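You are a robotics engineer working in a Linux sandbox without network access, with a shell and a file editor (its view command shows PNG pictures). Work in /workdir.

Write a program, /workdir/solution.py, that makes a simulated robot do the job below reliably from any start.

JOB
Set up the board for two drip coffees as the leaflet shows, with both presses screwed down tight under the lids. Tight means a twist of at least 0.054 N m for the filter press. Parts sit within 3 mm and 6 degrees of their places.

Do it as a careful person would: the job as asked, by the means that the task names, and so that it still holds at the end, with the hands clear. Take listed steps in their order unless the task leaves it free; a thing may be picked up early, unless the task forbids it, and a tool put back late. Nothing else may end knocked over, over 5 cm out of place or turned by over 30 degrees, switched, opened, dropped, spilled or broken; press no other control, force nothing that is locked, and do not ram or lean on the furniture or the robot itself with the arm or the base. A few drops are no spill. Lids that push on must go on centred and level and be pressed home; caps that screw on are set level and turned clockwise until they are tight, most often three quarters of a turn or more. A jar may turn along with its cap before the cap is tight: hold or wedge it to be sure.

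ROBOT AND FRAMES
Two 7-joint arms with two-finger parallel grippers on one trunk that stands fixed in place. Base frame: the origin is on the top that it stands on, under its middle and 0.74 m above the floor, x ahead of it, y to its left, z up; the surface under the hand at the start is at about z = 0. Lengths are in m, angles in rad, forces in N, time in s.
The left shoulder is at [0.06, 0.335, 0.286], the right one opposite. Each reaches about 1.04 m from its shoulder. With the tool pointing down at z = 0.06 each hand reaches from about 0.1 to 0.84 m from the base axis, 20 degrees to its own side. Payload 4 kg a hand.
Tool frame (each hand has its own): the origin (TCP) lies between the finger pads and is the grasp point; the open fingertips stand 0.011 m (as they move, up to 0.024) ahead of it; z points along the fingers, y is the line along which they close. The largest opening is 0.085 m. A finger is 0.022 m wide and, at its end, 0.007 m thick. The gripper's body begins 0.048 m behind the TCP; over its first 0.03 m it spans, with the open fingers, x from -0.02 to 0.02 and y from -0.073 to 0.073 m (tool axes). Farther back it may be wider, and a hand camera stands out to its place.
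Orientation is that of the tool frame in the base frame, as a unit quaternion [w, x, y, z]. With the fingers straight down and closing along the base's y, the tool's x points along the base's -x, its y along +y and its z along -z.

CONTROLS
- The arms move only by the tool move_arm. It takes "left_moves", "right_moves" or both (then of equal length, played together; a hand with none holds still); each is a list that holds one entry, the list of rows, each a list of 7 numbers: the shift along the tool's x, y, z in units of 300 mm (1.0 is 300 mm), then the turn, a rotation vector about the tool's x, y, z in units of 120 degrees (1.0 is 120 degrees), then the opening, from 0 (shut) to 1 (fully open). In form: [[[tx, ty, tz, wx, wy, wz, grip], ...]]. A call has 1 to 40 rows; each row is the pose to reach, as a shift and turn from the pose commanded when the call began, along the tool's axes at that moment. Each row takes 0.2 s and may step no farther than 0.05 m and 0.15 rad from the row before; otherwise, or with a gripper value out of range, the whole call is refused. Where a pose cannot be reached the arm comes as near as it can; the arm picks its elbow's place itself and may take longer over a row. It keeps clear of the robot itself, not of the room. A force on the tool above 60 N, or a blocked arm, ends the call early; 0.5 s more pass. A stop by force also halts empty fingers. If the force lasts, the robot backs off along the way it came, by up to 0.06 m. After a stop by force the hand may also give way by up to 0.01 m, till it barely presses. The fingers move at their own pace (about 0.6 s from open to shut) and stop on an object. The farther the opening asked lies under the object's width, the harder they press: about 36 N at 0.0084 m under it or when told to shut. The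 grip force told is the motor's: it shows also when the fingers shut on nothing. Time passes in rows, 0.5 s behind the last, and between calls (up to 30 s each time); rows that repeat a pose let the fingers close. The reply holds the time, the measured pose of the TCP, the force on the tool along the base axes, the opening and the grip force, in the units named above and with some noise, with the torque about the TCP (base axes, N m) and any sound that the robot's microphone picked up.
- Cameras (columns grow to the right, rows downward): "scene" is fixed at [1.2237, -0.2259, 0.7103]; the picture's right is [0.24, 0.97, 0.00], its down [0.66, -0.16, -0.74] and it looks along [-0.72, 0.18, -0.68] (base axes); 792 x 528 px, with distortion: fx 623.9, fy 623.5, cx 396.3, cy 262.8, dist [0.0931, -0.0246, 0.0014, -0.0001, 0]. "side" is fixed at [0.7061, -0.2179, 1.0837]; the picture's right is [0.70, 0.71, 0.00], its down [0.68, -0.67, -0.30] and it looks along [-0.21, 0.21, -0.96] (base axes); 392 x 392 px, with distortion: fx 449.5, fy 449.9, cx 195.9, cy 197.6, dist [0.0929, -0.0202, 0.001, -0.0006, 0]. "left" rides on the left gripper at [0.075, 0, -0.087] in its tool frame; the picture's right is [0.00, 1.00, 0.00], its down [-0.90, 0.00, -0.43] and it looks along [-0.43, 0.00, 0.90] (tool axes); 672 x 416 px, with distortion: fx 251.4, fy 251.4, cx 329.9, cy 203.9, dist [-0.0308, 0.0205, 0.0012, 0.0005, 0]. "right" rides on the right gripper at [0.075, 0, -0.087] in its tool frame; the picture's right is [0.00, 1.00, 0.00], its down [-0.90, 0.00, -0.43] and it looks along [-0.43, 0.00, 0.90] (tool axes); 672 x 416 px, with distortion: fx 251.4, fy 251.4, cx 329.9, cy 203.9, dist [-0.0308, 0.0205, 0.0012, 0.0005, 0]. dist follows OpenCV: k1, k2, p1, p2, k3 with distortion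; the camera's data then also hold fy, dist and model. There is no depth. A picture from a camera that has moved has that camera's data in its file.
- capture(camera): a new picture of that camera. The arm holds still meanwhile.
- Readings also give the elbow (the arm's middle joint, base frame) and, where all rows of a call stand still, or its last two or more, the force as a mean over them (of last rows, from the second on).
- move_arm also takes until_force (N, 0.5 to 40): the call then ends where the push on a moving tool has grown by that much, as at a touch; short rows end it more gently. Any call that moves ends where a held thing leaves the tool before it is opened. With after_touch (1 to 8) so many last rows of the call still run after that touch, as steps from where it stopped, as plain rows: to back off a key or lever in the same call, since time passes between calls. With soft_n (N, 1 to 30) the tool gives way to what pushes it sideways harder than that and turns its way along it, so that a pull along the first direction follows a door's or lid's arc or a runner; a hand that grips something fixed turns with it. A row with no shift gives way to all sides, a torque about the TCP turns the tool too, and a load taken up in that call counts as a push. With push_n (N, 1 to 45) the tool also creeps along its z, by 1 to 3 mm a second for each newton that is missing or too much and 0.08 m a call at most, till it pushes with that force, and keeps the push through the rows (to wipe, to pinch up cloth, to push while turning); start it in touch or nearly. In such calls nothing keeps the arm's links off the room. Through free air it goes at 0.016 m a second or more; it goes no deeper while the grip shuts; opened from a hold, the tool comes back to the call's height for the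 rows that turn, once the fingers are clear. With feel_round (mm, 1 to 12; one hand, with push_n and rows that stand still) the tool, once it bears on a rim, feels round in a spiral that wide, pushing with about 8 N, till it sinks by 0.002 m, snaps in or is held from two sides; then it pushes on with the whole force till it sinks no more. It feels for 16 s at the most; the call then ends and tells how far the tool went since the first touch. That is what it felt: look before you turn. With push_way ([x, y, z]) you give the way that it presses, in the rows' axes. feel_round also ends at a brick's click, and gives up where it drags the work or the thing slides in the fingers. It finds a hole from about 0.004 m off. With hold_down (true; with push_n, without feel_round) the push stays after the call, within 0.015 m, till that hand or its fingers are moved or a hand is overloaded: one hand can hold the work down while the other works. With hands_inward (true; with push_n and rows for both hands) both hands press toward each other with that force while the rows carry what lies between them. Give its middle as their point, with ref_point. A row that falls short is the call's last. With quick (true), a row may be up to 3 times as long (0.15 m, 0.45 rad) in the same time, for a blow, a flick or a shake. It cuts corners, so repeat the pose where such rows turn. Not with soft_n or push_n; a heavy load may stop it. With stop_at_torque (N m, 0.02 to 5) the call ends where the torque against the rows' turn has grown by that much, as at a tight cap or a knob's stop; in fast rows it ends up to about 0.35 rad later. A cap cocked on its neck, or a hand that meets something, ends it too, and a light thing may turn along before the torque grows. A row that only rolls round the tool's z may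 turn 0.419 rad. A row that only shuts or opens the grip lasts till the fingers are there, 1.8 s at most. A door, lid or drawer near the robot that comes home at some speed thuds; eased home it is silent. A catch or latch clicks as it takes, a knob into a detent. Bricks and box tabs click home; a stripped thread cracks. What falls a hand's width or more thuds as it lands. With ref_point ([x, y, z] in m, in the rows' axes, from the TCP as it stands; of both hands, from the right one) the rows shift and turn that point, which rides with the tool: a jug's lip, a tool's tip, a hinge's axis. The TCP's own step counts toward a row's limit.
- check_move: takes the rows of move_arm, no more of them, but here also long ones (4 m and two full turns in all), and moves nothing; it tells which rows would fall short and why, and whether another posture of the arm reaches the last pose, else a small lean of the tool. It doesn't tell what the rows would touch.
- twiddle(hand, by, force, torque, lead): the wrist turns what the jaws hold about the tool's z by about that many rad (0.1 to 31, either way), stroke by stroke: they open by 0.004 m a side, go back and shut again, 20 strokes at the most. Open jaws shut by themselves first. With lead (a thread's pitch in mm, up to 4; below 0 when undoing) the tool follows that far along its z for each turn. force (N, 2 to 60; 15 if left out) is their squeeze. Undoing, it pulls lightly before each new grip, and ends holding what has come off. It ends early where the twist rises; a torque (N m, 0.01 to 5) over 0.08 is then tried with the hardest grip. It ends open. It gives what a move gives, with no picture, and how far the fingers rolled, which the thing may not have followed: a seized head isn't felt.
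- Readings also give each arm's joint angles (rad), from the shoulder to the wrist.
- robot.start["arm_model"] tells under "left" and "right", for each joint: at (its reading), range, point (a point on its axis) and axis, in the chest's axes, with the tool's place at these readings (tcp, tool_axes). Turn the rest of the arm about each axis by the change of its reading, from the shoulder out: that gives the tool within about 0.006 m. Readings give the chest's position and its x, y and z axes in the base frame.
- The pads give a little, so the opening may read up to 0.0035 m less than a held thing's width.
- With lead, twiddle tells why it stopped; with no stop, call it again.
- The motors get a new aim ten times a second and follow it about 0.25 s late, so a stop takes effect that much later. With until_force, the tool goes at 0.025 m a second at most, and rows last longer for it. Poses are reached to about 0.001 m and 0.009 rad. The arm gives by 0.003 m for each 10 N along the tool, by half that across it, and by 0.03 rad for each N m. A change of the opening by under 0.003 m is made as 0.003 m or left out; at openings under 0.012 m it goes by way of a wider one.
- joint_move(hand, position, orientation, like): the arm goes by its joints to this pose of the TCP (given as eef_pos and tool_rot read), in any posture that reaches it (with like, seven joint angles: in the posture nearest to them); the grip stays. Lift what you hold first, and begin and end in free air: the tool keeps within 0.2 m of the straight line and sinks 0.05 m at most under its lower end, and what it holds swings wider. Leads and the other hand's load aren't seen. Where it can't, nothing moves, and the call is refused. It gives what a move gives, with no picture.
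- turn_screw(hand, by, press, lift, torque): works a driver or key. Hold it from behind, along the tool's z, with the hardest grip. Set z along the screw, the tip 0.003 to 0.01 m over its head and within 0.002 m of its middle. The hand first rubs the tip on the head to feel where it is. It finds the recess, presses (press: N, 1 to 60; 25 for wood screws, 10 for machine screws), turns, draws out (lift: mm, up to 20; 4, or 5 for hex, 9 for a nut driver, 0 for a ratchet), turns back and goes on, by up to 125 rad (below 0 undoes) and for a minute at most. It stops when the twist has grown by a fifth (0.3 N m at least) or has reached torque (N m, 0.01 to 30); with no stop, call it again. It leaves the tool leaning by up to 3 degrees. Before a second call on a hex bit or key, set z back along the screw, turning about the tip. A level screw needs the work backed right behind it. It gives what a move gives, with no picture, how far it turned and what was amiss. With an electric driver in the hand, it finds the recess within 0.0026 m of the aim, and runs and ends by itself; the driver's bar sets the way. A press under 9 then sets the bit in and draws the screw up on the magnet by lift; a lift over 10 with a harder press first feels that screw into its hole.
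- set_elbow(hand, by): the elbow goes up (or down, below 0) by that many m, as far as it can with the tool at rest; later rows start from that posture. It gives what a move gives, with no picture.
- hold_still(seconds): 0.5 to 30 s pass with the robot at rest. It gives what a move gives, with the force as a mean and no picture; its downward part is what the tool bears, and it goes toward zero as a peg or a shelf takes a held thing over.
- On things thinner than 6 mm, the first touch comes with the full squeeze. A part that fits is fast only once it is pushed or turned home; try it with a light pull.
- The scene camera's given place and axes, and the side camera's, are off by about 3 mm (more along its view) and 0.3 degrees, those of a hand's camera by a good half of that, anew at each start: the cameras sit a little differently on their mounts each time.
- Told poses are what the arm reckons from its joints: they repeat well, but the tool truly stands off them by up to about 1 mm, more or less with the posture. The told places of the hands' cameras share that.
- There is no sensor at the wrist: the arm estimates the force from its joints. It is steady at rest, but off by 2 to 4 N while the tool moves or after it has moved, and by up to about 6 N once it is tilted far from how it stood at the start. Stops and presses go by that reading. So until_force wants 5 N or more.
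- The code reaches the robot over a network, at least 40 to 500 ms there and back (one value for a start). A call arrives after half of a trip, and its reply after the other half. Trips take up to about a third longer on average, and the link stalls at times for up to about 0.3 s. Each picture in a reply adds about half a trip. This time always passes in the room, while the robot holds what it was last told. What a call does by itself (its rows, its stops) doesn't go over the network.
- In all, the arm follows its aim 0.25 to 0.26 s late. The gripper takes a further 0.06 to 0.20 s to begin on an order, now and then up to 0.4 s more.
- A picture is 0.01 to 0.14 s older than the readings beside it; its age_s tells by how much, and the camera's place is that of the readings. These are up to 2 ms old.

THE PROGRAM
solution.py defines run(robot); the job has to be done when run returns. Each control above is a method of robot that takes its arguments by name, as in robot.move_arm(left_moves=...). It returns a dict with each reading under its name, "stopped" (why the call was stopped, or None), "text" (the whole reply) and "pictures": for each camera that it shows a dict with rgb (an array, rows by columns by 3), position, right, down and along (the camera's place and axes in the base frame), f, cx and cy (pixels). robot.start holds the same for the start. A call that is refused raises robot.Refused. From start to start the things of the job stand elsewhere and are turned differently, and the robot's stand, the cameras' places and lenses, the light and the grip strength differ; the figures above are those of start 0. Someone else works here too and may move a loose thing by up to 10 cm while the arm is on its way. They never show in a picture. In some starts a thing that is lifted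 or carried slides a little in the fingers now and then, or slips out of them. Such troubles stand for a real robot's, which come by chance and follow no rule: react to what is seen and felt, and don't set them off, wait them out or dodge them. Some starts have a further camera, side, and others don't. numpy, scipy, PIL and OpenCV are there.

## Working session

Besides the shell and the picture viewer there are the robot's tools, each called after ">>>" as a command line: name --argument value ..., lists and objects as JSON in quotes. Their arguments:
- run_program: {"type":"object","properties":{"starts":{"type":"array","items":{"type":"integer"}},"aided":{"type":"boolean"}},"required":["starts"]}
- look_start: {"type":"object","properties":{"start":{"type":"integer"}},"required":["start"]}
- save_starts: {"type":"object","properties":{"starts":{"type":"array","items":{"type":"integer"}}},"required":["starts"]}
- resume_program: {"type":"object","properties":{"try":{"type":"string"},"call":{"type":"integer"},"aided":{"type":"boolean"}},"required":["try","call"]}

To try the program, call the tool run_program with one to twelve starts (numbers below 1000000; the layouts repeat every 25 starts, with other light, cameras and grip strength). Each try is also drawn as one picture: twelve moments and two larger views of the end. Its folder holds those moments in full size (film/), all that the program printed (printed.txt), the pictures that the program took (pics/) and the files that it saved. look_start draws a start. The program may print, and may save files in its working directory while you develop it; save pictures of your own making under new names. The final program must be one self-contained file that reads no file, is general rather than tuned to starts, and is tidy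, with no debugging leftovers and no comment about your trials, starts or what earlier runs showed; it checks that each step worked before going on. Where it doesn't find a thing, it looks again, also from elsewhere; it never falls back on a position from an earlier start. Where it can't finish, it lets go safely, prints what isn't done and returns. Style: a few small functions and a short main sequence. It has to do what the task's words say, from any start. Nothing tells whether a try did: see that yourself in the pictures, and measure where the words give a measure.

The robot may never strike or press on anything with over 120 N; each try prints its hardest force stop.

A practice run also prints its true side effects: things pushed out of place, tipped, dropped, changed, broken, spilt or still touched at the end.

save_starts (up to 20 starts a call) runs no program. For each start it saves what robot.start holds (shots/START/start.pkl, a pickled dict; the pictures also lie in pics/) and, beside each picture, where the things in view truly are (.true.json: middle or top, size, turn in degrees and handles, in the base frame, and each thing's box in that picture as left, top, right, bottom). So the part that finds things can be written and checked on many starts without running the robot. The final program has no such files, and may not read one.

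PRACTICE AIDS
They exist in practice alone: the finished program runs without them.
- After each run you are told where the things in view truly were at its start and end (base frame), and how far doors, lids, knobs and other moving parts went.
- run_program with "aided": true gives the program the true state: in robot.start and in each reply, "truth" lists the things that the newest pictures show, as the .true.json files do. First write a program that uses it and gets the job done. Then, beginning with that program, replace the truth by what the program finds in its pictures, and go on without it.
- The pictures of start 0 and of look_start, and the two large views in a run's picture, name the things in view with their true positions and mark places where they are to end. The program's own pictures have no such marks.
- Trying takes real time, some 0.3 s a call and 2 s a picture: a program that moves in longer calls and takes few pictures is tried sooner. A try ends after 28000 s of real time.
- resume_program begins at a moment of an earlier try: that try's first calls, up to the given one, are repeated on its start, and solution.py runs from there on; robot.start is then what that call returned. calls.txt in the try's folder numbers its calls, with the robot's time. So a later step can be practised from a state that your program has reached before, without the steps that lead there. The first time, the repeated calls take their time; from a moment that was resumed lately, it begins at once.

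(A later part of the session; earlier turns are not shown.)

```bash
cd /workdir; cat dev/p4_skills.py
```

```text
# ---------------------------------------------------------------- looking around

def look(arm):
    return View(arm.robot.capture(camera=arm.side)["pictures"][arm.side], arm.mount)


def fixed_views(robot):
    names = [name for name in robot.start["pictures"] if name not in SHOULDERS]
    return [View(robot.capture(camera=name)["pictures"][name]) for name in names]


def overlook(arm, point, turn=0.0, distance=0.44):
    """A view from above with the point in its middle."""
    turns, tilts = np.mgrid[-0.9:0.91:0.3, 0:1.1:0.15].reshape(2, -1)
    poses = np.stack(np.broadcast_arrays(*point, arm.azimuth(point) + turns, tilts), -1)
    poses[:, :3] -= tool_axes(poses) @ (LENS + distance * SIGHT)
    arm.travel(arm.rank(poses[:, None], abs(tilts - 0.4) + 0.3 * abs(turns - turn), hand_balls(FULL_OPENING)))
    if arm.opening < FULL_OPENING:
        arm.grip(FULL_OPENING)
    return look(arm)


def look_down(arm, slot, heading=None):
    """A close view from straight above a slot of the board, at about the given heading."""
    point = arm.table.recess(slot) + [0, 0, arm.table.top(slot) + (0.135 if arm.load else 0.08)]
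    headings = arm.azimuth(point) + np.linspace(-1.9, 1.9, 39)
    poses = np.c_[point - ASIDE * direction(headings), headings, 0 * headings]
    costs = abs(wrap(headings - (arm.aim[3] if heading is None else heading)))
    arm.travel(arm.rank(poses[:, None], costs, arm.balls()))
    return look(arm)


def calibrate(arm):
    """Find the board, and how the hand camera sits from its recesses seen from several sides."""
    table, pictures = arm.table, []
    views = [overlook(arm, table.recess(0))] + fixed_views(arm.robot)
    table.leaflet, table.board = find_leaflet(views), find_board(views)
    for slot, height, turn in [(0, .2, 1.4), (-1, .11, 1.4), (1, .11, 0), (-1, .2, 0), (1, .2, -1.4), (0, .11, -1.4)]:
        turns = np.linspace(-1.5, 1.5, 16)
        point = table.recess(slot) + [0, 0, height]
        poses = np.stack(np.broadcast_arrays(*point, arm.azimuth(point) + turns, 0), -1)
        arm.travel(arm.rank(poses[:, None], abs(turns - turn), arm.balls()))
        pictures.append(look(arm).picture)
    arm.mount, table.board = fit_mount(pictures, table.board)


def follow_board(arm):
    """Find the board again, and measure its place by what shows in its outer slots."""
    table = arm.table
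    table.move_board(find_board([look(arm)] + fixed_views(arm.robot)))
    first, last = (sight_seat(look_down(arm, slot), table, slot) for slot in (-1, 1))
    table.move_board(np.r_[(first + last)[:2] / 2, np.arctan2(*(last - first)[1::-1])])


def examine(main, spot):
    """Look at a spot from close by for a part that the table lacks, standing or fallen over."""
    table = main.table
    arm = min(main, main.other, key=lambda arm: abs(np.linalg.norm(spot - SHOULDERS[arm.side]) - 0.6))
    views = [overlook(arm, spot, turn, 0.26) for turn in (-0.8, 0, 0.8)]
    add_parts(table, [s for view in views for s in sightings(view)])
    fits = [find_fallen(views, name, spot) for name in FALLS if table.lacks(name)]
    margin, part = max(fits, key=lambda fit: fit[0], default=(0, None))
    if margin > 0 and table.gap(part.foot, 0.005) > 0:
        table.parts.append(part)


def survey(main):
    """Look the table over from both hands; while parts lack, from other places and from close by."""
    table, views, seen = main.table, [], []
    for shift, turn in ((0, 0), (0.13, 0.6), (-0.13, -0.6)):
        for arm in (main, main.other):
            for along in np.linspace(-0.45, 0.45, 4) + shift:
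                with suppress(Trouble):
                    views.append(overlook(arm, on_table(table.leaflet, [(along, -0.3, 0)])[0], turn))
                    seen += sightings(views[-1])
        table.leaflet = find_leaflet(views[-8:] + fixed_views(main.robot))
        table.parts = [p for p in table.parts if p.slot is not None]
        add_parts(table, seen)
        table.free_points += [p.foot for p in table.parts]
        print("survey", len(views), " ".join(f"{p.name[:2]}{p.support:.1f}" for p in table.loose()))
        if not any(map(table.lacks, KINDS)):
            return
    for spot in odd_spots(views, table):
        if any(map(table.lacks, KINDS)):
            with suppress(Trouble):
                examine(main, spot)
    table.free_points += [p.foot for p in table.parts]


# ---------------------------------------------------------------- picking and placing

def open_for(part):
    return min(part.kind.width + 0.022, 0.08)


def ways_in(goals):
    """For each goal: poses on the ways to it, along the tool and from above, and the goal."""
    return np.stack([backed_off(goals, HOVER), goals + UP * HOVER, goals + UP * HOVER / 2,
                     backed_off(goals, HOVER / 2), goals], 1)


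def standing_grasps(arm, part, tilts):
    """Poses that hold a standing part, and their costs."""
    turn, tilt = (a.ravel() for a in np.meshgrid(np.arange(-1.8, 1.81, 0.12), tilts))
    headings = arm.azimuth(part.foot) + turn
    tips = tip_height(part, headings)
    costs = 3 * abs(tilt) + (0.2 + abs(tilt)) * abs(turn) + 40 * (tips - part.kind.tips)
    return grasp_poses(part, part.foot, headings, tilt, tips), costs


def righting_tilt(fall, turn, tilt):
    """The tilt at which a fallen part will stand, and whether the tool can take it.

    The part is held at tilt, with its foot along the heading (turn 0) or against it (turn pi).
    """
    tilt = tilt - fall.turn * np.sign(np.cos(turn))
    return tilt, (TILT_LIMITS[0] < tilt) & (tilt < TILT_LIMITS[1]) & (abs(np.sin(turn)) < 0.2)


def fallen_grasps(part):
    """Poses that hold a fallen part across its waist, and their costs."""
    fall = part.kind
    turns = np.add.outer([0, np.pi], [-0.5, -0.3, -0.15, 0, 0.15, 0.3, 0.5])
    turn, tilt = (a.ravel() for a in np.meshgrid(turns, np.linspace(*TILT_LIMITS, 18)))
    waists = np.broadcast_arrays(*part.foot[:2], fall.width / 2 * np.sin(fall.lean), part.yaw + turn, tilt)
    end, able = righting_tilt(fall, turn, tilt)
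    costs = np.where(able, 2 + abs(tilt + end - 0.2), 6 + abs(tilt)) + 4 * abs(np.sin(turn))
    return backed_off(np.stack(waists, -1), finger_lead(fall.width) - PAST_WAIST), costs


def grasps(arm, part, tilts=(0.0,)):
    """The ways in which the arm can pick the part up, the best first."""
    goals, costs = fallen_grasps(part) if part.fallen else standing_grasps(arm, part, tilts)
    return arm.rank(ways_in(goals), costs, hand_balls(open_for(part)), part.foot)


def approach(arm, part, tilts):
    """Look at the part from close by, and return the pose in which to grip it."""
    arm.opening = open_for(part)
    for _ in range(3):
        *_, heading, tilt = goal = arm.travel(grasps(arm, part, tilts))[-1]
        arm.grip(open_for(part))
        if part.fallen:
            return goal
        foot, tips = part.foot, tip_height(part, heading)
        sight(look(arm), part, 0.015)
        if np.linalg.norm(part.foot - foot) < 0.008 and tip_height(part, heading) == tips:
            return grasp_poses(part, part.foot, heading, tilt, tips)
    raise Trouble(f"a {part.name} does not stay put")


def pick(arm, part, tilts=(0.0,)):
    """Grip the part, if it is still there once the fingers are around it, and lift it."""
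    goal = approach(arm, part, tilts)
    arm.go(backed_off(goal, HOVER - 0.015))
    if arm.move(goal, step=0.006, until_force=10) and (
            part.fallen or locate(look(arm), part.kind.rings, part.foot, 0.004) is not None):
        arm.grip(0)
    if not arm.holds(part):
        arm.grip(open_for(part))
        arm.go(backed_off(goal, HOVER))
        raise Trouble(f"the grip missed a {part.name}")
    arm.load, arm.load_tilt = part, goal[4]
    arm.load_offset = (part.foot - goal[:3]) @ tool_axes(goal) * [1, 0, 1]
    arm.table.parts.remove(part)
    part.yaw -= goal[3]
    arm.go(goal + UP * HOVER, step=0.02)


def carrying_poses(arm, foot, headings):
    """Poses in which the held part stands upright at foot."""
    poses = np.stack(np.broadcast_arrays(*np.moveaxis(foot, -1, 0), headings, arm.load_tilt), -1)
    poses[..., :3] -= tool_axes(poses) @ arm.load_offset
    return poses


def carried_foot(arm, pose):
    return pose[:3] + tool_axes(pose) @ arm.load_offset


def put_down(arm, foot, heading, slot=None):
    """Lower the held part till it bears. If that is where it should, centre it and let go.

    A part that slips out on the way down is taken to lie below, till a look tells otherwise.
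    """
    part, goal = arm.load, carrying_poses(arm, foot, heading)
    entry, centre = (0.012, foot) if slot is None else (arm.table.top(slot) - foot[2], arm.table.recess(slot))
    if (arm.move([goal + UP * HOVER, goal + UP * (entry + 0.03)], step=0.03)
            and arm.move(goal + UP * (entry + 0.009), step=0.01)):
        arm.move(goal - UP * 0.012, step=0.0015, until_force=6)
    miss = arm.pose() - goal
    print("lowered", part.name, slot, (miss[:3] * 1000).round(1), arm.holds(part))
    if arm.holds(part):
        if not -0.0105 < miss[2] < np.clip(entry - 0.0025, 0.003, 0.012):
            arm.go(goal + UP * HOVER, step=0.02)
            raise Trouble(f"a {part.name} did not go into its place")
        arm.move(arm.aim + np.r_[(centre - foot - miss[:3])[:2], 0, 0, 0], step=0.001)
        arm.grip(open_for(part))
    part.foot, part.slot, part.yaw = foot, slot, part.yaw + heading
    arm.table.parts.append(part)
    arm.load = None
    arm.go(goal + UP * HOVER, step=0.02)


def free_spots(arm, main):
    """Ways to set the held part down in the open, the best where the main arm can pick it up."""
    table, part = arm.table, arm.load
    spots = on_table(table.leaflet, np.mgrid[-0.45:0.46:0.03, -0.5:-0.15:0.03, 0:1].reshape(3, -1).T)
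    gap = table.gap(spots + [0, 0, 0.01], part.kind.radius)
    reach = np.hypot(*(spots - SHOULDERS[main.side])[:, :2].T)
    costs = 3 * abs(reach - 0.45) + 30 * np.maximum(0.08 - gap, 0) + 5 * (abs(reach - 0.48) > 0.18)
    spots, costs = spots[gap > 0.025], costs[gap > 0.025]
    turns = np.linspace(-1.5, 1.5, 7)
    goals = carrying_poses(arm, spots[:, None], arm.azimuth(spots)[:, None] + turns).reshape(-1, 5)
    costs = (costs[:, None] + 0.3 * abs(turns)).ravel()
    return arm.rank(ways_in(goals)[:, 1:], costs, hand_balls(open_for(part)))


def set_aside(arm, ranked):
    """Set the held part down on the table by the best of these ways."""
    goal = arm.travel(ranked)[-1]
    put_down(arm, carried_foot(arm, goal), goal[3])


def lay_down(arm, main):
    """Lay the fallen part in the hand down where it is easiest to stand up, and look at it."""
    def cost(way):
        goal = way[1][-1]
        laid = replace(part, foot=carried_foot(arm, goal), yaw=part.yaw + goal[3])
        return 0.1 * way[0] + min([9] + [c for either in (arm, arm.other) for c, _ in grasps(either, laid)])

    part, ways = arm.load, free_spots(arm, main)
    set_aside(arm, sorted((ways[i] for i in CHANCE.permutation(len(ways))[:60]), key=cost))
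    arm.table.parts.remove(part)
    examine(main, part.foot)


def stand_up(arm, part, main):
    """Set a fallen part on its foot, or else lay it down where that can be done."""
    pick(arm, part)
    fall, lying = part.kind, (arm.load_tilt, arm.load_offset)
    tilt, able = righting_tilt(fall, part.yaw, arm.load_tilt)
    lean = fall.lean - fall.turn
    height = fall.waist * np.cos(lean) + fall.rings[0][0] * np.sin(lean)
    waist = UP[:3] * (finger_lead(fall.width) - PAST_WAIST)
    arm.load_tilt, arm.load_offset = tilt, waist - height * tool_axes(np.r_[0, 0, 0, 0, tilt])[2]
    if able and (ways := free_spots(arm, main)):
        set_aside(arm, ways)
        part.fallen = False
    else:
        arm.load_tilt, arm.load_offset = lying
        lay_down(arm, main)
    print("stood", part.name, not part.fallen, arm.side, arm.aim.round(2))


def fetch(main, name):
    """Take a loose part upright into the main hand; one out of its reach is brought nearer."""
    for _ in range(5):
        choices = [(ranked[0][0] + 0.3 * (arm is not main) + 3 * (tilts is TILTS), arm, part, tilts)
                   for part in main.table.loose(name)
                   for arm, tilts in ((main, (0.0,)), (main, TILTS), (main.other, TILTS))
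                   if (tilts is TILTS or not part.fallen) and (ranked := grasps(arm, part, tilts))]
        if not choices:
            break
        _, arm, part, tilts = min(choices, key=lambda choice: choice[0])
        if tilts is not TILTS:
            return pick(main, part)
        if part.fallen:
            stand_up(arm, part, main)
        else:
            pick(arm, part, TILTS)
            set_aside(arm, free_spots(arm, main))
    raise Trouble(f"there is no {name} within reach")


def seatings(arm, foot):
    """Ways to bring the held part to foot; a chamber with its handles along the board."""
    turns = np.arange(-1.9, 1.91, 0.1)
    headings, costs = arm.azimuth(foot) + turns, 0.3 * abs(turns)
    if arm.load.name == "chamber":
        miss = wrap(headings + arm.load.yaw - arm.table.board[2], np.pi)
        headings, costs = headings - miss * (abs(miss) < 0.1), costs + 20 * abs(miss) * (abs(miss) >= 0.1)
    return arm.rank(ways_in(carrying_poses(arm, foot, headings)), costs, hand_balls(open_for(arm.load)), foot)


def seat(arm, slot):
    """Look at what is to take the held part in a slot, and set the part on it."""
    table, height = arm.table, [0, 0, arm.load.kind.seat]
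    for _ in range(3):
        ranked, offset = seatings(arm, table.recess(slot) + height), np.inf
        view = look_down(arm, slot, ranked[0][1][0, 3] if ranked else None)
        with suppress(Trouble):
            offset = sight_seat(view, table, slot) - table.recess(slot)
        print("seat", np.round(offset * 1000, 1))
        if np.linalg.norm(offset) < 0.0045:
            return put_down(arm, table.recess(slot) + offset + height, arm.travel(ranked)[0, 3], slot)
        follow_board(arm)
    raise Trouble("the board does not stay put")


def askew(table, chamber):
    """The turn that would bring a chamber's handles in line with the board."""
    return wrap(table.board[2] - chamber.yaw, np.pi)


def sits_well(arm, part):
    """Look whether an assembled part is centred in its slot, and a chamber in line."""
    view = look_down(arm, part.slot)
    if locate(view, part.kind.rings, part.foot, 0.012) is None:
        arm.table.parts.remove(part)
    sight(view, part, 0.012)
    offset = np.linalg.norm((part.foot - arm.table.recess(part.slot))[:2])
    print("sits", part.name, part.slot, ((part.foot - arm.table.recess(part.slot))[:2] * 1000).round(1), round(np.degrees(askew(arm.table, part)), 1) if part.name == "chamber" else "", round(LAST[-1], 2))
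    return offset < 0.0022 and (part.name != "chamber" or abs(askew(arm.table, part)) < 0.065)


# ---------------------------------------------------------------- screwing

def roll_range(arm, point):
    """Middle and width of the range of headings through which the hand can roll on a knob."""
    headings = arm.azimuth(point) + np.linspace(-1.9, 1.9, 39)
    joints = posture(arm.side, np.stack(np.broadcast_arrays(*point[:2], RIM_GRIP, headings, 0), -1))
    blocked = np.flatnonzero(np.r_[True, arm.room(joints, hand_balls(0.03), point) < 0.012, True])
    widest = np.diff(blocked).argmax()
    if blocked[widest + 1] - blocked[widest] < 9:
        raise Trouble("there is no room to turn a press")
    low, high = headings[blocked[widest]], headings[blocked[widest + 1] - 2]
    return (low + high) / 2, high - low


def reach_knob(arm, pose, opening):
    """Bring the fingers down to a press's knob."""
    if arm.opening != opening:
        arm.grip(opening)
    arm.travel([(0, np.array([pose + UP * 0.025, pose]))])
    arm.go(pose, step=0.006, until_force=10)


def twist(arm, angle, force):
    """Turn clockwise while pushing down. The push bends the arm outwards, which is made up for."""
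    spot, idle = arm.aim, arm.reading("force")[2]
    for _ in range(9):
        lacking = force + idle - arm.reading("force")[2]
        if lacking < 1.5:
            break
        depth = min(lacking / STIFFNESS, 0.004)
        shift = 0.3 * depth * direction(arm.azimuth(spot)) + 0.7 * (arm.pose() - spot)[:3]
        arm.go(arm.aim - [*shift[:2], depth, 0, 0], step=0.002)
    arm.go(arm.aim - angle * (TURN + UP * LEAD / (2 * np.pi)))
    pushed = arm.reading("force")
    arm.go(np.r_[spot[:2], arm.pose()[2] + 0.0005, arm.aim[3:]], step=0.003)
    Dev.pushed = pushed, idle


def turned_along(arm, chamber, heading):
    """Lift the hand off the knob and see how far the chamber has gone round with it."""
    before = chamber.yaw
    arm.go(arm.aim + UP * 0.025, step=0.015)
    sight(look_down(arm, chamber.slot, heading), chamber, 0.008)
    return (before - chamber.yaw + 0.4) % np.pi - 0.4


def turn_knob(arm, slot, angle, lean):
    """Grip the knob, set the chamber straight by it (but for lean), and screw the press in.

    Return the turn that was made and how much of it the chamber went along with.
    """
    table = arm.table
    chamber, press = table.stack(slot)[-2:]
    middle, width = roll_range(arm, chamber.foot)
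    angle = min(angle, width - 0.2, 2.4)
    start = middle + angle / 2
    heading = np.clip(start - askew(table, chamber) - lean, middle - width / 2, middle + width / 2)
    reach_knob(arm, np.r_[chamber.foot[:2], RIM_GRIP, heading, 0], 0.03)
    arm.grip(0)
    if not arm.holds(press):
        if not press.turned:
            table.parts.remove(press)
        raise Trouble("the grip missed a press")
    arm.go(np.r_[table.recess(slot)[:2], RIM_GRIP, start, 0], step=0.002)
    chamber.yaw += start - heading
    if angle:
        twist(arm, angle, 6)
    arm.grip(0.03)
    followed = turned_along(arm, chamber, start)
    press.turned += angle - followed
    if press.turned > 23 or followed > 0.1: print("knob", *np.degrees([angle, followed, press.turned, -askew(table, chamber)]).round(1), ((chamber.foot - table.recess(slot))[:2] * 1000).round(1), round(LAST[-1], 2))
    return angle, followed


def tighten(arm, chamber):
    """Twist the knob with shut fingertips pressed hard on its top.

    Under that push the chamber only turns along at well over the twist that counts as tight.
    Return how far it did.
    """
    middle, _ = roll_range(arm, chamber.foot)
    reach_knob(arm, np.r_[chamber.foot[:2], KNOB_TOP + finger_lead(0) + 0.0015, middle + 0.5, 0], 0)
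    twist(arm, 1.0, 23)
    followed = turned_along(arm, chamber, middle)
    print("tighten", round(np.degrees(followed), 1), Dev.pushed, ((chamber.foot - arm.table.recess(chamber.slot))[:2] * 1000).round(1))
    return followed


def screw_down(arm, slot):
    """Screw the press in till it takes the chamber along, tighten it, and set both straight."""
    chamber, press = arm.table.stack(slot)[-2:]
    sight(look_down(arm, slot), chamber, 0.008)
    for _ in range(50):
        if press.strained > 0.05:
            turn_knob(arm, slot, 0, 0)
            if sits_well(arm, chamber):
                return
            continue
        angle = max(THREAD - 0.4 - press.turned, 0.16, press.turned - THREAD - 0.5)
        angle, followed = turn_knob(arm, slot, angle, 0.07)
        if followed > 0.07 + 0.03 * angle:
            turn_knob(arm, slot, 0, 0.07)
            press.strained += tighten(arm, chamber)
    raise Trouble("a press does not come tight")


# ---------------------------------------------------------------- the job

def install(main, name, slot):
    """Put a part of this name in its slot, and again if it does not sit well."""
    for _ in range(4):
        part = next((p for p in main.table.stack(slot) if p.name == name), None)
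        if part is None:
            fetch(main, name)
        elif name == "press":
            return screw_down(main, slot)
        elif sits_well(main, part):
            return
        else:
            pick(main, part)
        seat(main, slot)
    raise Trouble(f"a {name} does not sit well")


def free_hands(main):
    """Stand down whatever is still held, and draw the fingers clear of everything."""
    for arm in (main, main.other):
        if arm.load and arm.holds(arm.load):
            set_aside(arm, free_spots(arm, main))
        elif not arm.resting:
            arm.load = None
            arm.grip(min(arm.reading("gripper_width") + 0.015, FULL_OPENING))
            arm.move(arm.aim + UP * np.clip(0.21 - arm.aim[2], 0, 0.05))


def persist(task, main, *details):
    """Do a task. After trouble, free the hands, look around anew and begin it again."""
    for attempt in range(8):
        try:
            if attempt:
                free_hands(main)
                survey(main)
            return task(main, *details)
        except (Trouble, main.robot.Refused) as trouble:
            print("Trouble:", trouble)
    raise Trouble("there was too much trouble")


def set_up(robot):
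    """Both arms and a first idea of the table. Return the arm that suits the board best."""
    views = [View(picture) for picture in robot.start["pictures"].values()]
    free_points = [np.zeros(3), *SHOULDERS.values()] + [np.array(robot.start[f"{s}_eef_pos"]) for s in SHOULDERS]
    table = Table(find_leaflet(views), find_board(views), free_points)
    left, right = Arm(robot, "left", table), Arm(robot, "right", table)
    left.other, right.other = right, left
    return min(left, right, key=lambda arm: max(abs(np.hypot(*(table.recess(slot) - SHOULDERS[arm.side])[:2]) - 0.47)
                                                for slot in (-1, 1)))


def run(robot):
    main, steps = set_up(robot), list(STEPS)
    try:
        main.other.unfold()
        main.unfold()
        persist(calibrate, main)
        persist(survey, main)
        while steps:
            persist(install, main, *steps[0])
            steps.pop(0)
    except (Trouble, robot.Refused) as trouble:
        print(f"Stopped, as {trouble}. Not done:", ", ".join(name for name, _ in steps))
        with suppress(Trouble, robot.Refused):
            free_hands(main)
    with suppress(Trouble, robot.Refused):
        main.rest()
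```

```bash
cd /workdir; cat dev/p9_dev.py dev/x_topple.py dev/lg.py; for s in 25 27 30 32 34 35 36 38 40 43; do echo "== $s"; grep -v "hardest press" runs/028_start$s/full.txt | cut -c1-170 | head -60; done
```

```text
# ---- development logging
import sys as _sys, pickle as _pk, time as _time
class Dev: log=[]; pushed=None
class Proxy:
    def __init__(s,r): s._r=r; s.start=r.start; s.Refused=r.Refused; s.n=0; s.t={}; s.last=r.start
    def __getattr__(s,name):
        f=getattr(s._r,name)
        def call(**kw):
            t=_time.time(); out=f(**kw); s.n+=1; a=s.t.setdefault(name,[0,0]); a[0]+=1; a[1]+=_time.time()-t
            fr=_sys._getframe(1); tags=[]
            while fr and len(tags)<6: tags.append(f'{fr.f_code.co_name}:{fr.f_lineno}'); fr=fr.f_back
            if name=='check_move':
                if any('fall short' in k and v for k,v in out.items()): print(s.n,'CHECK',out['text'][:300].replace('\n',' | '))
                return out
            s.last={**s.last,**out}
            Dev.log.append(dict(n=s.n,name=name,tags=tags,kw={k:v for k,v in kw.items() if 'moves' not in k},side=[k[:-6] for k in kw if 'moves' in k],reply={k:v for k,v in out.items() if k!='pictures'}))
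            extra=[l for l in out['text'].split('\n') if not any(k in l for k in ('_eef_pos','_tool_rot','_force:','_ft_torque','_gripper_','joint angles','_elbow','chest','time_s','joints allow','mean force','changed by as much as was asked','truth','picture'))]
            if any(extra) and name!='capture': print(s.n,s.last['time_s'],tags[1:4],extra)
            return out
        return call
_run=run
def run(robot):
    p=Proxy(robot); Dev.robot=p; t=_time.time()
    import contextlib,builtins
    F=open('full.txt','w'); P=builtins.print
    def pr(*a):
        P(*a,file=F,flush=True)
        if a[0] in ('Trouble:','sim','tighten') or not isinstance(a[0],str) or a[0].startswith('Stop'): P(*a)
    globals()['print']=pr
    try: _run(p)
    finally:
        print('sim',p.last['time_s'],'real',round(_time.time()-t),'cpu',round(_time.process_time()),p.n)
        _pk.dump(Dev.log,open('log.pkl','wb'))



def topple(main):
    table=main.table; rng=np.random.default_rng(int(abs(table.board[0])*1e5))
    for name in ('glass','lid','press'):
        for k in rng.permutation(8):
            arm=(main,main.other)[k%2]; t0,t1=[(-0.55,0.95),(0.9,-0.62)][k//2%2]; parts=table.loose(name)
            parts=[p for p in parts if not p.fallen]
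            if len(parts)<2: break
            part=parts[k//4]
            if not grasps(arm,part,(t0,)): continue
            try:
                pick(arm,part,(t0,))
                arm.load_tilt=t1; arm.load_offset=np.array([0,0,-0.03])@tool_axes(np.r_[0,0,0,0,t1])+[0,0,0.015]
                spots=on_table(table.leaflet,np.mgrid[-0.4:0.41:0.03,-0.43:-0.15:0.03,0:1].reshape(3,-1).T)
                spots=spots[table.gap(spots+[0,0,0.01],0.05)>0.015]; spots=spots[rng.permutation(len(spots))[:60]]
                turns=rng.uniform(-2,2,(len(spots),4))
                goals=carrying_poses(arm,spots[:,None],arm.azimuth(spots)[:,None]+turns).reshape(-1,5)
                goal=arm.travel(arm.rank(ways_in(goals)[:,1:],rng.random(len(goals)),hand_balls(0.08)))[-1]
                arm.go(goal+UP*0.02,step=0.02); arm.move(goal-UP*0.01,step=0.002,until_force=6); arm.grip(open_for(part)); arm.load=None
                arm.go(backed_off(arm.aim,0.06)+UP*0.06,step=0.02)
                table.parts.append(Part(name,(goal[:3]+tool_axes(goal)@arm.load_offset)*[1,1,0],fallen=True))
                print('toppled',name,arm.side,goal.round(2)); break
            except Trouble as e: print(e); arm.load_tilt=t0; free_hands(main)
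    main.rest(); main.other.rest(); print('rest at call',Dev.robot.n)


def right_all(main):
    for _ in range(8):
        fallen=[p for p in main.table.loose() if p.fallen]
        if not fallen: break
        choices=[(r[0][0]+0.3*(a is not main),a,p) for p in fallen for a in(main,main.other) if (r:=grasps(a,p))]
        if not choices: print('unreachable',fallen); return
        _,a,p=min(choices,key=lambda c:c[0]); stand_up(a,p,main)
        if not p.fallen and p in main.table.parts:
            f=p.foot.copy(); approach(a,p,TILTS); print('standing',p.name,((p.foot-f)*1000).round(1))


def _run(robot):
    main=set_up(robot)
    try:
        main.other.unfold(); main.unfold(); persist(calibrate,main); survey(main); topple(main)
        survey(main); persist(right_all,main); main.rest()
    except Trouble as e: print('Stopped',e)
import pickle,sys,numpy as np
from scipy.spatial.transform import Rotation as Rot
np.set_printoptions(precision=4,suppress=True,linewidth=220)
def heading(q):
    a=Rot.from_quat(np.roll(q,-1)).as_matrix(); h=np.arctan2(a[0,1],-a[1,1]); return np.degrees(h),np.degrees(np.arctan2(a[0,2]*np.cos(h)+a[1,2]*np.sin(h),-a[2,2])),np.degrees(np.arcsin(a[2,1]))
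def show(run,a,b,near=0.03):
    L=pickle.load(open(f'/workdir/runs/{run}/log.pkl','rb')); p=None
    for e in L:
        r=e['reply']; tags=' '.join(t.split(':')[0] for t in e['tags'] if t.split(':')[0] not in('<genexpr>','send','move','go','run','install'))[:34]
        if e['side']: p=np.array(r[e['side'][0]+'_eef_pos'])
        if not a<=e['n']<=b: continue
        if e['side']:
            h=e['side'][0]; hd=heading(r[h+'_tool_rot'])
            print(e['n'],r['time_s'],tags,h[0],p,'h%.1f t%.1f r%.1f'%hd,'F',r[h+'_force'],'w',r[h+'_gripper_width'],r[h+'_gripper_force'],'q',np.round(r[h+'_joint angles'],2) if '-q' in sys.argv else r[h+'_joint angles'][2],e['kw'] or '','STOP' if r['stopped'] else '')
        else:
            print(e['n'],'   ',e['name'],tags,' '.join(f"{t['name'].split()[-1]}:{t['centre']},{t['yaw']},{t['tilt']}" for t in r.get('truth',[]) if p is not None and np.hypot(*(np.array(t['centre'][:2])-p[:2]))<near))
if __name__=='__main__': show(sys.argv[1],int(sys.argv[2]),int(sys.argv[3]))
== 25
marks 17 0.4 [-0.9 -1.8 -1.5 -0.3  1.6  1.6]
survey 8 pr0.9 pl0.9 li0.8 pl0.8 pr0.7 ch0.7 ti0.6 gl0.6 gl0.6 li0.5 ch0.5
toppled glass right [ 0.16 -0.04  0.04 -0.7  -0.62]
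the grip missed a lid
a lid is not where it was
a lid is not where it was
143 220.8 ['go:620', 'pick:906', 'topple:1279'] ['stopped in row 5 (right hand): the held thing left the tool; the commanded pose is now the measured one']
the right arm was stopped on its way
toppled press right [ 0.3   0.04  0.04  1.84 -0.62]
rest at call 170
survey 8 ch1.2 pl1.0 pl0.9 li0.7 gl0.7 ti0.5 pr0.5 ch0.4 li0.4
survey 16 ch2.0 pl1.6 pl1.5 li1.3 gl1.3 pr1.1 ti0.8 li0.7 ch0.7
survey 24 ch2.7 pl2.4 pl2.1 gl2.0 ch1.7 li1.5 pr1.5 li1.3 ti1.1
fallen glass [0.307 0.006 0.   ] [0.331 0.018 3.471] 0.13 [0.29 0.33 0.02 0.17 0.11]
fallen press [0.307 0.006 0.   ] [ 0.301 -0.011  4.843] 0.52 [0.56 0.21 0.83 0.93 0.51 0.86]
fallen glass [ 0.142 -0.025  0.   ] [ 0.144 -0.027  2.458] 0.38 [0.67 0.5  0.56 0.24 0.28]
lowered press None [0.2 0.4 2. ] True
stood press True right [0.3  0.05 0.11 1.51 0.82]
standing press [-0.7 -1.5  0. ]
lowered glass None [0.8 0.2 1.3] True
stood glass True right [ 0.83 -0.16  0.14  0.21  0.82]
standing glass [-7.5  0.3  0. ]
sim 552.3 real 568 cpu 58 359
== 27
marks 16 0.4 [ 0.4 -0.2 -4.5 -0.9  1.   1.1]
survey 8 gl1.0 ch0.9 li0.9 pr0.8 li0.7 ch0.7 gl0.7 pl0.5 pl0.5 pr0.4 ti0.4
toppled glass right [ 0.56 -0.09  0.04 -0.71 -0.62]
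toppled lid right [ 0.7  -0.01  0.04 -1.42 -0.62]
toppled press right [ 0.16  0.1   0.04  0.61 -0.62]
rest at call 132
survey 8 gl1.0 ch1.0 ch0.9 li0.8 pl0.6 pl0.5 pr0.5 ti0.4
survey 16 li1.7 ch1.7 ch1.5 gl1.4 pl1.3 pl1.3 ti1.0 pr0.8
survey 24 ch2.4 ch2.4 li2.4 gl2.3 pl1.7 pl1.6 ti1.3 pr1.2
fallen glass [0.694 0.013 0.   ] [0.682 0.027 2.922] 0.15 [ 0.51  0.31  0.07  0.28 -0.03]
fallen press [0.694 0.013 0.   ] [0.72  0.008 0.092] 0.23 [0.12 0.12 0.48 0.17 0.34 0.45]
fallen lid [0.694 0.013 0.   ] [0.697 0.017 1.702] 0.59 [0.57 0.64]
fallen glass [0.141 0.078 0.   ] [0.162 0.05  2.234] 0.16 [ 0.48  0.45 -0.    0.22  0.02]
fallen press [0.141 0.078 0.   ] [0.116 0.061 3.846] 0.53 [0.58 0.19 0.92 0.87 0.83 0.65]
fallen glass [ 0.865 -0.243  0.   ] [ 0.839 -0.218  2.288] 0.08 [ 0.03  0.03 -0.02  0.55 -0.  ]
fallen glass [-0.028 -0.076  0.   ] [ 3.00e-03 -5.00e-02  3.21e+00] 0.17 [0.07 0.05 0.05 0.69 0.28]
fallen glass [ 1.031 -0.138  0.   ] [ 1.011 -0.111  3.272] 0.02 [0.06 0.08 0.   0.01 0.03]
fallen glass [0.028 0.243 0.   ] [0.05  0.247 2.669] 0.09 [ 0.07  0.03 -0.   -0.    0.57]
lowered press None [0.7 0.3 1.7] True
stood press True right [ 0.54  0.2   0.11 -0.17  0.82]
standing press [-5.2  0.   0. ]
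REFUSED it found no way there; nothing moved
lowered lid None [0.3 0.5 0.9] True
stood lid True right [ 0.42  0.19  0.12 -0.55  0.87]
standing lid [-11.2   5.4   0. ]
sim 621.5 real 628 cpu 66 394
== 30
marks 16 0.46 [ 1.9  0.7 -1.7 -0.1 -0.6  1.6]
survey 8 pr0.9 gl0.8 pr0.8 li0.8 li0.7 pl0.7 pl0.6 ch0.6 ch0.4 ti0.4 gl0.4
toppled glass left [ 0.25 -0.12  0.04 -3.13 -0.62]
toppled lid right [ 0.77 -0.1   0.04  2.17 -0.62]
toppled press left [0.54 0.13 0.04 0.16 0.95]
rest at call 139
survey 8 li0.9 pl0.8 pr0.7 pl0.6 ch0.6 gl0.6 ch0.4 ti0.4
survey 16 li1.6 pl1.6 gl1.2 ch1.1 pr1.1 pl1.1 ch0.9 ti0.7
survey 24 pl2.6 li2.1 ch1.8 gl1.8 ch1.5 ti1.5 pr1.5 pl1.3
fallen glass [0.568 0.134 0.   ] [0.588 0.131 2.576] 0.14 [0.28 0.33 0.01 0.12 0.24]
fallen press [0.568 0.134 0.   ] [0.592 0.141 0.13 ] 0.44 [0.33 0.32 0.63 0.53 0.59 0.5 ]
fallen lid [0.568 0.134 0.   ] [0.569 0.148 2.134] 0.34 [0.37 0.32]
fallen glass [ 0.79  -0.117  0.   ] [ 0.773 -0.128  0.925] 0.21 [0.19 0.28 0.18 0.17 0.31]
fallen lid [ 0.79  -0.117  0.   ] [ 0.788 -0.121  5.329] 0.72 [0.72 0.73]
fallen glass [ 0.286 -0.122  0.   ] [ 0.286 -0.121  3.231] 0.32 [0.41 0.2  0.32 0.59 0.31]
lowered press None [0.1 0.  1.9] True
stood press True right [ 0.59 -0.18  0.11  0.27  0.82]
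standing press [-5.1 -1.5  0. ]
lowered lid None [0.4 0.2 0.6] True
stood lid True right [ 0.24  0.12  0.12  0.69 -0.62]
standing lid [8.8 6.1 0. ]
lowered glass None [0.2 0.  5.9] True
stood glass True right [0.44 0.11 0.14 0.86 0.82]
Trouble: a glass is not where it was
survey 8 li0.9 pl0.8 pr0.7 li0.7 pl0.6 ch0.6 gl0.5 pr0.4 ti0.4 ch0.4
survey 16 li1.7 li1.6 pl1.6 gl1.2 pr1.1 pl1.1 ch1.0 ch0.9 pr0.9 ti0.7
survey 24 pl2.6 li2.5 li2.1 ch1.8 pr1.6 gl1.6 ti1.5 pr1.5 ch1.4 pl1.3
fallen glass [0.44  0.115 0.   ] [0.444 0.111 2.748] 0.17 [0.17 0.31 0.01 0.3  0.37]
fallen glass [ 0.971 -0.245  0.   ] [ 0.961 -0.229  5.691] 0.03 [0.05 0.07 0.01 0.01 0.07]
fallen glass [ 0.958 -0.077  0.   ] [ 0.987 -0.07   4.391] 0.13 [ 0.53  0.41 -0.01 -0.01 -0.01]
fallen glass [1.073 0.086 0.   ] [1.1   0.089 1.157] 0.06 [0.02 0.02 0.05 0.04 0.25]
fallen glass [-0.096 -0.158  0.   ] [-0.125 -0.187  1.603] 0.06 [ 0.01  0.01  0.02  0.44 -0.02]
fallen glass [1.019 0.013 0.   ] [ 1.028 -0.011  4.936] 0.03 [0.04 0.03 0.06 0.04 0.02]
fallen glass [ 0.94  -0.006  0.   ] [0.929 0.025 5.366] 0.03 [0.06 0.1  0.06 0.   0.  ]
fallen glass [0.672 0.122 0.   ] [0.692 0.128 5.84 ] 0.11 [0.32 0.16 0.   0.1  0.19]
sim 1118.1 real 1002 cpu 102 589
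== 32
marks 16 0.31 [ 1.2  1.9 -2.  -1.3 -0.3  2. ]
survey 8 pr1.2 li1.1 gl0.9 ch0.7 pl0.7 gl0.6 pr0.5 ch0.5 li0.5 pl0.3 ti0.1
the grip missed a glass
a glass is not where it was
a glass is not where it was
toppled glass right [0.21 0.12 0.04 3.03 0.95]
REFUSED it found no way there; nothing moved
toppled lid left [ 0.82  0.15  0.04 -0.19  0.95]
toppled press left [ 0.62  0.01  0.04  1.44 -0.62]
rest at call 181
survey 8 li0.9 ch0.8 ch0.7 pr0.7 pl0.6 gl0.6 pl0.4 ti0.3
survey 16 li1.7 ch1.6 pl1.4 pr1.3 ch1.2 gl1.0 pl0.7 ti0.5
survey 24 li2.5 pr2.4 pl2.1 ch2.0 ch1.7 gl1.6 pl1.2 ti0.7
fallen glass [0.84  0.154 0.   ] [0.848 0.128 1.875] 0.16 [0.32 0.5  0.04 0.11 0.12]
fallen press [0.84  0.154 0.   ] [0.862 0.165 0.355] 0.37 [0.19 0.16 0.7  0.75 0.58 0.42]
fallen lid [0.84  0.154 0.   ] [0.844 0.146 4.956] 0.69 [0.71 0.68]
fallen glass [0.168 0.126 0.   ] [0.183 0.12  3.091] 0.36 [0.45 0.25 0.55 0.31 0.46]
fallen press [0.168 0.126 0.   ] [0.144 0.15  1.571] 0.26 [0.05 0.08 0.64 0.32 0.61 0.4 ]
fallen press [0.217 0.111 0.   ] [0.217 0.129 6.055] 0.25 [ 0.2  -0.07  0.45  0.44  0.58  0.7 ]
fallen press [-0.082  0.25   0.   ] [-0.111  0.24   3.917] 0.11 [ 0.01  0.14 -0.01  0.06  0.74  0.03]
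fallen press [ 0.854 -0.182  0.   ] [ 0.853 -0.204  2.932] 0.05 [0.04 0.06 0.05 0.03 0.06 0.06]
lowered glass None [0.2 0.4 1.8] True
stood glass True left [ 0.45 -0.04  0.14 -0.77  0.82]
standing glass [-1.7  5.   0. ]
lowered lid None [-0.2  0.3 -1.4] True
stood lid True left [ 0.5   0.23  0.12 -0.74  0.87]
standing lid [-20.1  12.1   0. ]
sim 795.8 real 729 cpu 66 434
== 34
marks 16 0.34 [-0.1  1.6  0.5 -1.8  1.3 -0.2]
survey 8 gl1.1 ch1.0 li0.8 ch0.7 pr0.6 pr0.6 ti0.5 pl0.4 gl0.3 pl0.2 li0.2
the grip missed a glass
a glass is not where it was
a glass is not where it was
a glass is not where it was
toppled lid right [ 0.11 -0.17  0.04  0.65 -0.62]
toppled press left [ 0.52  0.13  0.04 -1.14 -0.62]
rest at call 172
survey 8 ch0.9 gl0.9 ch0.7 ti0.6 pr0.5 pl0.5 gl0.4 li0.3 pl0.2
survey 16 ch1.7 gl1.7 pl1.5 ch1.5 pr1.3 ti1.0 li0.8 gl0.6 pl0.5
survey 24 gl2.9 ch2.7 ch2.5 pl1.7 ti1.6 pr1.5 pl1.0 li1.0 gl0.8
fallen press [ 0.086 -0.2    0.   ] [ 0.115 -0.192  0.945] 0.25 [0.19 0.17 0.32 0.48 0.32 0.23]
fallen lid [ 0.086 -0.2    0.   ] [ 0.087 -0.198  3.335] 0.66 [0.66 0.66]
fallen press [0.503 0.139 0.   ] [0.489 0.166 2.284] 0.53 [0.36 0.36 0.84 0.82 0.71 0.53]
lowered lid None [ 0.6 -0.4  1.5] True
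stood lid True right [ 0.64 -0.06  0.12  0.44  0.87]
standing lid [-20.9 -15.4   0. ]
lowered press None [-0.1  0.4  0.9] True
stood press True right [ 0.54  0.1   0.11  2.21 -0.57]
standing press [-2.5  6.   0. ]
sim 563.6 real 586 cpu 57 359
== 35
marks 16 0.33 [-1.5  0.2 -2.1  0.2  1.9 -0.3]
survey 8 ch1.0 li0.9 gl0.9 pl0.8 ch0.7 gl0.7 pr0.7 pl0.6 li0.6 pr0.6 ti0.5
toppled glass left [ 0.35 -0.14  0.04  0.81 -0.62]
toppled lid right [ 0.9  -0.06  0.04  0.89  0.95]
toppled press left [ 0.89  0.19  0.04 -0.03  0.95]
rest at call 141
survey 8 ch1.1 pl1.0 li0.9 gl0.8 ch0.7 pr0.6 pl0.6 ti0.4 li0.1
survey 16 ch2.0 ch1.7 gl1.6 li1.5 pl1.2 pr1.2 pl1.0 ti0.5 li0.1
survey 24 ch3.0 li2.3 gl2.2 ch2.2 pl1.8 pl1.7 pr1.2 ti0.5 li0.3
fallen glass [0.92  0.189 0.   ] [0.917 0.16  1.52 ] 0.15 [0.45 0.38 0.01 0.04 0.19]
fallen press [0.92  0.189 0.   ] [ 0.947  0.193 -0.021] 0.49 [0.45 0.23 0.88 0.67 0.79 0.6 ]
fallen glass [ 0.32  -0.157  0.   ] [ 0.327 -0.159  3.974] 0.36 [0.55 0.34 0.4  0.34 0.3 ]
lowered glass None [0.  0.8 0.4] True
stood glass True right [0.44 0.09 0.14 0.84 0.82]
standing glass [-4.1 -4.5  0. ]
lowered press None [ 0.5 -0.4  1.2] True
stood press True left [ 0.32 -0.11  0.11 -1.03 -0.57]
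standing press [ 3.2 -3.8  0. ]
sim 554.5 real 566 cpu 58 323
== 36
marks 17 0.39 [ 0.4  0.8  2.6 -4.5  2.5  0. ]
survey 8 pl1.1 li0.9 ch0.8 gl0.8 ti0.6 ch0.6 pr0.5 gl0.5 li0.4 pr0.4 pl0.4
toppled glass right [0.77 0.06 0.04 0.42 0.95]
toppled lid right [ 0.25 -0.12  0.04  0.43 -0.62]
toppled press left [ 0.59  0.13  0.04 -0.46  0.95]
rest at call 141
survey 8 pl1.2 pr1.0 li0.9 gl0.8 ti0.8 ch0.8 ch0.6 pl0.4
survey 16 pr1.9 pl1.9 li1.7 gl1.5 ch1.5 pl1.3 ch1.3 ti1.0
survey 24 pr2.7 pl2.4 li2.4 gl2.3 ch2.1 ch2.1 ti1.7 pl1.7
fallen glass [ 0.227 -0.135  0.   ] [ 0.232 -0.124  3.445] 0.13 [0.23 0.34 0.03 0.19 0.09]
fallen press [ 0.227 -0.135  0.   ] [ 0.242 -0.156  5.587] 0.24 [0.09 0.41 0.23 0.17 0.52 0.36]
fallen lid [ 0.227 -0.135  0.   ] [ 0.223 -0.131  4.159] 0.53 [0.53 0.53]
fallen glass [0.801 0.069 0.   ] [0.799 0.068 0.442] 0.3 [0.36 0.2  0.36 0.38 0.4 ]
fallen press [0.801 0.069 0.   ] [0.775 0.041 3.493] 0.21 [ 0.21 -0.11  0.16  0.62  0.52  0.68]
fallen press [0.609 0.115 0.   ] [0.641 0.105 5.82 ] 0.47 [0.36 0.26 0.83 0.84 0.6  0.51]
lowered glass None [ 0.8  0.5 -4.2] True
stood glass True right [ 0.1   0.14  0.14  0.51 -0.67]
standing glass [ 2.4 -0.7  0. ]
lowered press None [0.2 0.1 1. ] True
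stood press True right [ 0.4  -0.01  0.11  0.76 -0.57]
standing press [2.5 7.9 0. ]
lowered lid None [-0.1  0.4 -0.4] True
fallen lid [0.301 0.137 0.   ] [0.298 0.137 3.272] 0.8 [0.83 0.79]
stood lid False right [0.31 0.11 0.15 2.   0.45]
lowered lid None [-0.1 -0.2 -1.5] True
stood lid True right [ 0.66 -0.2   0.12  1.73  0.87]
Trouble: a lid is not where it was
survey 8 pr1.0 pl1.0 li0.9 pr0.8 gl0.8 ch0.8 gl0.7 li0.7 ch0.7 ti0.6 pl0.4
sim 709.0 real 725 cpu 80 425
== 38
marks 16 0.34 [ 0.4 -1.4 -0.1 -0.9 -2.5  0.9]
survey 8 li0.9 ch0.7 ch0.7 gl0.7 pl0.7 pr0.7 li0.6 pr0.6 ti0.5 pl0.4 gl0.2
toppled glass right [ 0.48 -0.07  0.04  2.58  0.95]
toppled lid right [0.91 0.11 0.04 0.25 0.95]
toppled press right [ 0.79 -0.1   0.04  0.05  0.95]
rest at call 140
survey 8 li0.9 pl0.7 gl0.7 ch0.7 ch0.7 pr0.6 pl0.5 ti0.4
survey 16 li1.9 gl1.6 ch1.5 pl1.4 pl1.4 pr1.4 ch1.3 ti0.7
survey 22 li2.9 pr2.7 gl2.3 pl2.0 ch2.0 ch1.9 pl1.8 ti1.1
fallen glass [0.945 0.12  0.   ] [0.969 0.114 3.171] 0.15 [0.43 0.44 0.01 0.11 0.04]
fallen press [0.945 0.12  0.   ] [0.924 0.125 2.226] 0.32 [0.1  0.12 0.68 0.38 0.54 0.64]
fallen lid [0.945 0.12  0.   ] [0.947 0.117 0.244] 0.68 [0.7  0.66]
fallen glass [ 0.805 -0.085  0.   ] [ 0.808 -0.053  4.835] 0.16 [0.32 0.47 0.16 0.13 0.03]
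fallen press [ 0.805 -0.085  0.   ] [ 0.84  -0.08   0.253] 0.45 [0.32 0.15 0.89 0.82 0.54 0.78]
276 521.4 ['go:620', 'hop:707', 'travel:716'] ['the right upper arm leant on something, up to 40 N', 'stops so far: 1', 'stopped in row 6 (right hand): the arm was blocke
277 522.7 ['go:620', 'follow:694', 'travel:719'] ['the right upper arm leant on something, up to 20 N', 'stops so far: 2', 'stopped in row 1 (right hand): the arm was blo
fallen glass [ 0.953 -0.264  0.   ] [ 0.952 -0.288  3.193] 0.04 [0.05 0.06 0.03 0.08 0.04]
fallen glass [ 1.036 -0.138  0.   ] [ 1.034 -0.119  4.843] 0.03 [0.03 0.09 0.03 0.02 0.03]
fallen glass [0.083 0.187 0.   ] [0.075 0.219 4.984] 0.04 [0.03 0.08 0.04 0.03 0.04]
lowered lid None [ 0.5 -0.1  1.1] True
stood lid True left [ 0.19 -0.11  0.12 -1.28 -0.62]
standing lid [ 3.3 -7.5  0. ]
lowered press None [-0.2 -1.1  0.4] True
stood press True left [ 0.19  0.04  0.11 -1.63 -0.47]
standing press [ 3. -5.  0.]
sim 701.8 real 664 cpu 64 377
== 40
marks 17 0.34 [-0.2 -0.9 -1.6 -1.3  2.3 -4.4]
survey 8 gl1.1 pr1.0 pr0.7 pl0.7 gl0.7 ch0.6 ch0.6 li0.5 pl0.5 li0.4 ti0.2
toppled glass left [ 0.17 -0.25  0.04 -0.24 -0.62]
toppled lid left [ 0.56  0.36  0.04 -0.42  0.95]
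toppled press left [0.5  0.11 0.04 0.18 0.95]
rest at call 145
survey 8 pr1.0 pl0.7 ch0.7 gl0.7 ch0.7 li0.6 pl0.5 ti0.4
survey 15 pr1.6 pl1.2 pl1.2 gl1.1 ch1.1 ch1.1 li1.0 ti0.7
survey 23 pr2.2 gl2.1 ch2.0 ch1.9 pl1.7 pl1.6 li1.5 ti1.1
fallen glass [0.59  0.341 0.   ] [0.618 0.341 3.011] 0.15 [ 0.42  0.38 -0.    0.13  0.18]
fallen press [0.59  0.341 0.   ] [0.595 0.367 1.137] 0.32 [0.16 0.02 0.69 0.72 0.51 0.55]
fallen lid [0.59  0.341 0.   ] [0.595 0.341 5.911] 0.69 [0.76 0.65]
fallen glass [0.521 0.119 0.   ] [0.535 0.086 1.806] 0.17 [0.33 0.48 0.04 0.02 0.3 ]
fallen press [0.521 0.119 0.   ] [0.554 0.122 0.151] 0.43 [0.38 0.16 0.61 0.83 0.69 0.56]
fallen glass [ 0.145 -0.252  0.   ] [ 0.144 -0.252  2.91 ] 0.38 [0.49 0.35 0.56 0.47 0.27]
lowered press None [0.2 0.5 1. ] True
stood press True right [0.47 0.09 0.11 0.79 0.82]
standing press [-4.1 -3.1  0. ]
lowered lid None [ 0.7 -0.  -0.8] True
stood lid True left [ 0.21  0.11  0.12  0.5  -0.62]
Trouble: a lid is not where it was
survey 8 pr1.1 pr0.8 pl0.7 gl0.7 ch0.6 ch0.6 pl0.5 li0.4 li0.4 ti0.3
survey 15 pr2.0 pr1.6 pl1.2 gl1.2 pl1.1 ch1.1 ch1.0 li1.0 li0.9 ti0.7
survey 23 pr2.6 pr2.4 gl2.3 ch2.0 li1.9 ch1.9 pl1.6 pl1.6 li1.3 ti1.1
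fallen glass [ 0.14  -0.257  0.   ] [ 0.143 -0.252  2.892] 0.39 [0.49 0.34 0.58 0.49 0.28]
lowered glass None [ 0.1  0.7 -0.4] True
stood glass True right [0.49 0.28 0.14 0.96 0.72]
standing glass [-4.2 -5.   0. ]
sim 741.1 real 770 cpu 92 482
== 43
marks 16 0.37 [ 0.6 -0.8 -0.1 -4.9 -1.8  3.5]
survey 8 pl0.9 li0.8 ti0.8 pl0.8 gl0.7 pr0.7 gl0.5 ch0.5 ch0.5 li0.4 pr0.2
toppled glass right [ 0.18 -0.16  0.04 -0.62 -0.62]
toppled lid right [ 0.19  0.41  0.04 -0.54 -0.62]
toppled press left [ 0.39 -0.15  0.04 -2.11  0.95]
rest at call 159
survey 8 pl0.9 pl0.9 li0.8 ti0.8 gl0.6 ch0.6 ch0.5 pr0.3
survey 16 pl1.7 ti1.6 pl1.6 ch1.5 li1.2 pr1.2 ch1.1 gl1.0
survey 24 ti2.5 pr2.3 ch2.2 pl2.2 pl2.1 li1.9 ch1.8 gl1.4
fallen glass [0.152 0.418 0.   ] [0.146 0.436 5.989] 0.15 [0.29 0.61 0.02 0.03 0.12]
fallen press [0.152 0.418 0.   ] [0.164 0.398 4.471] 0.32 [0.12 0.11 0.73 0.32 0.46 0.66]
fallen lid [0.152 0.418 0.   ] [0.157 0.423 2.466] 0.63 [0.74 0.58]
fallen glass [ 0.367 -0.169  0.   ] [ 0.381 -0.193  2.234] 0.16 [0.29 0.34 0.08 0.21 0.08]
fallen press [ 0.367 -0.169  0.   ] [ 0.343 -0.188  3.888] 0.46 [0.44 0.28 0.89 0.82 0.28 0.52]
fallen glass [ 0.167 -0.158  0.   ] [ 0.164 -0.139  2.529] 0.47 [0.41 0.34 0.82 0.57 0.51]
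lowered lid None [-0.4  0.3 -0. ] True
stood lid True right [ 0.08  0.14  0.12  0.54 -0.62]
Trouble: a lid is not where it was
survey 8 pl0.9 li0.8 ti0.8 pl0.8 gl0.6 ch0.6 ch0.5 pr0.3 li0.2
survey 16 pl1.6 ti1.6 pl1.6 ch1.5 pr1.3 li1.2 ch1.1 gl1.0 li0.6
REFUSED it found no way there; nothing moved
REFUSED it found no way there; nothing moved
REFUSED it found no way there; nothing moved
REFUSED it found no way there; nothing moved
REFUSED it found no way there; nothing moved
survey 24 ti2.5 pr2.5 ch2.2 pl2.2 pl2.0 li1.9 ch1.8 gl1.4 li0.9
fallen glass [ 0.367 -0.168  0.   ] [ 0.388 -0.196  2.314] 0.17 [0.34 0.48 0.15 0.12 0.03]
fallen press [ 0.367 -0.168  0.   ] [ 0.344 -0.188  3.927] 0.46 [0.29 0.29 0.86 0.75 0.59 0.41]
fallen glass [ 0.167 -0.157  0.   ] [ 0.164 -0.139  2.537] 0.49 [0.39 0.39 0.82 0.54 0.52]
lowered press None [-0.3  1.   1.6] True
stood press True right [0.37 0.22 0.11 0.05 0.72]
standing press [-10.3  -9.4   0. ]
lowered glass None [0.2 1.  2.9] True
stood glass True right [0.34 0.36 0.14 1.18 0.82]
standing glass [-2.9 -5.8  0. ]
sim 1008.3 real 929 cpu 98 596
```

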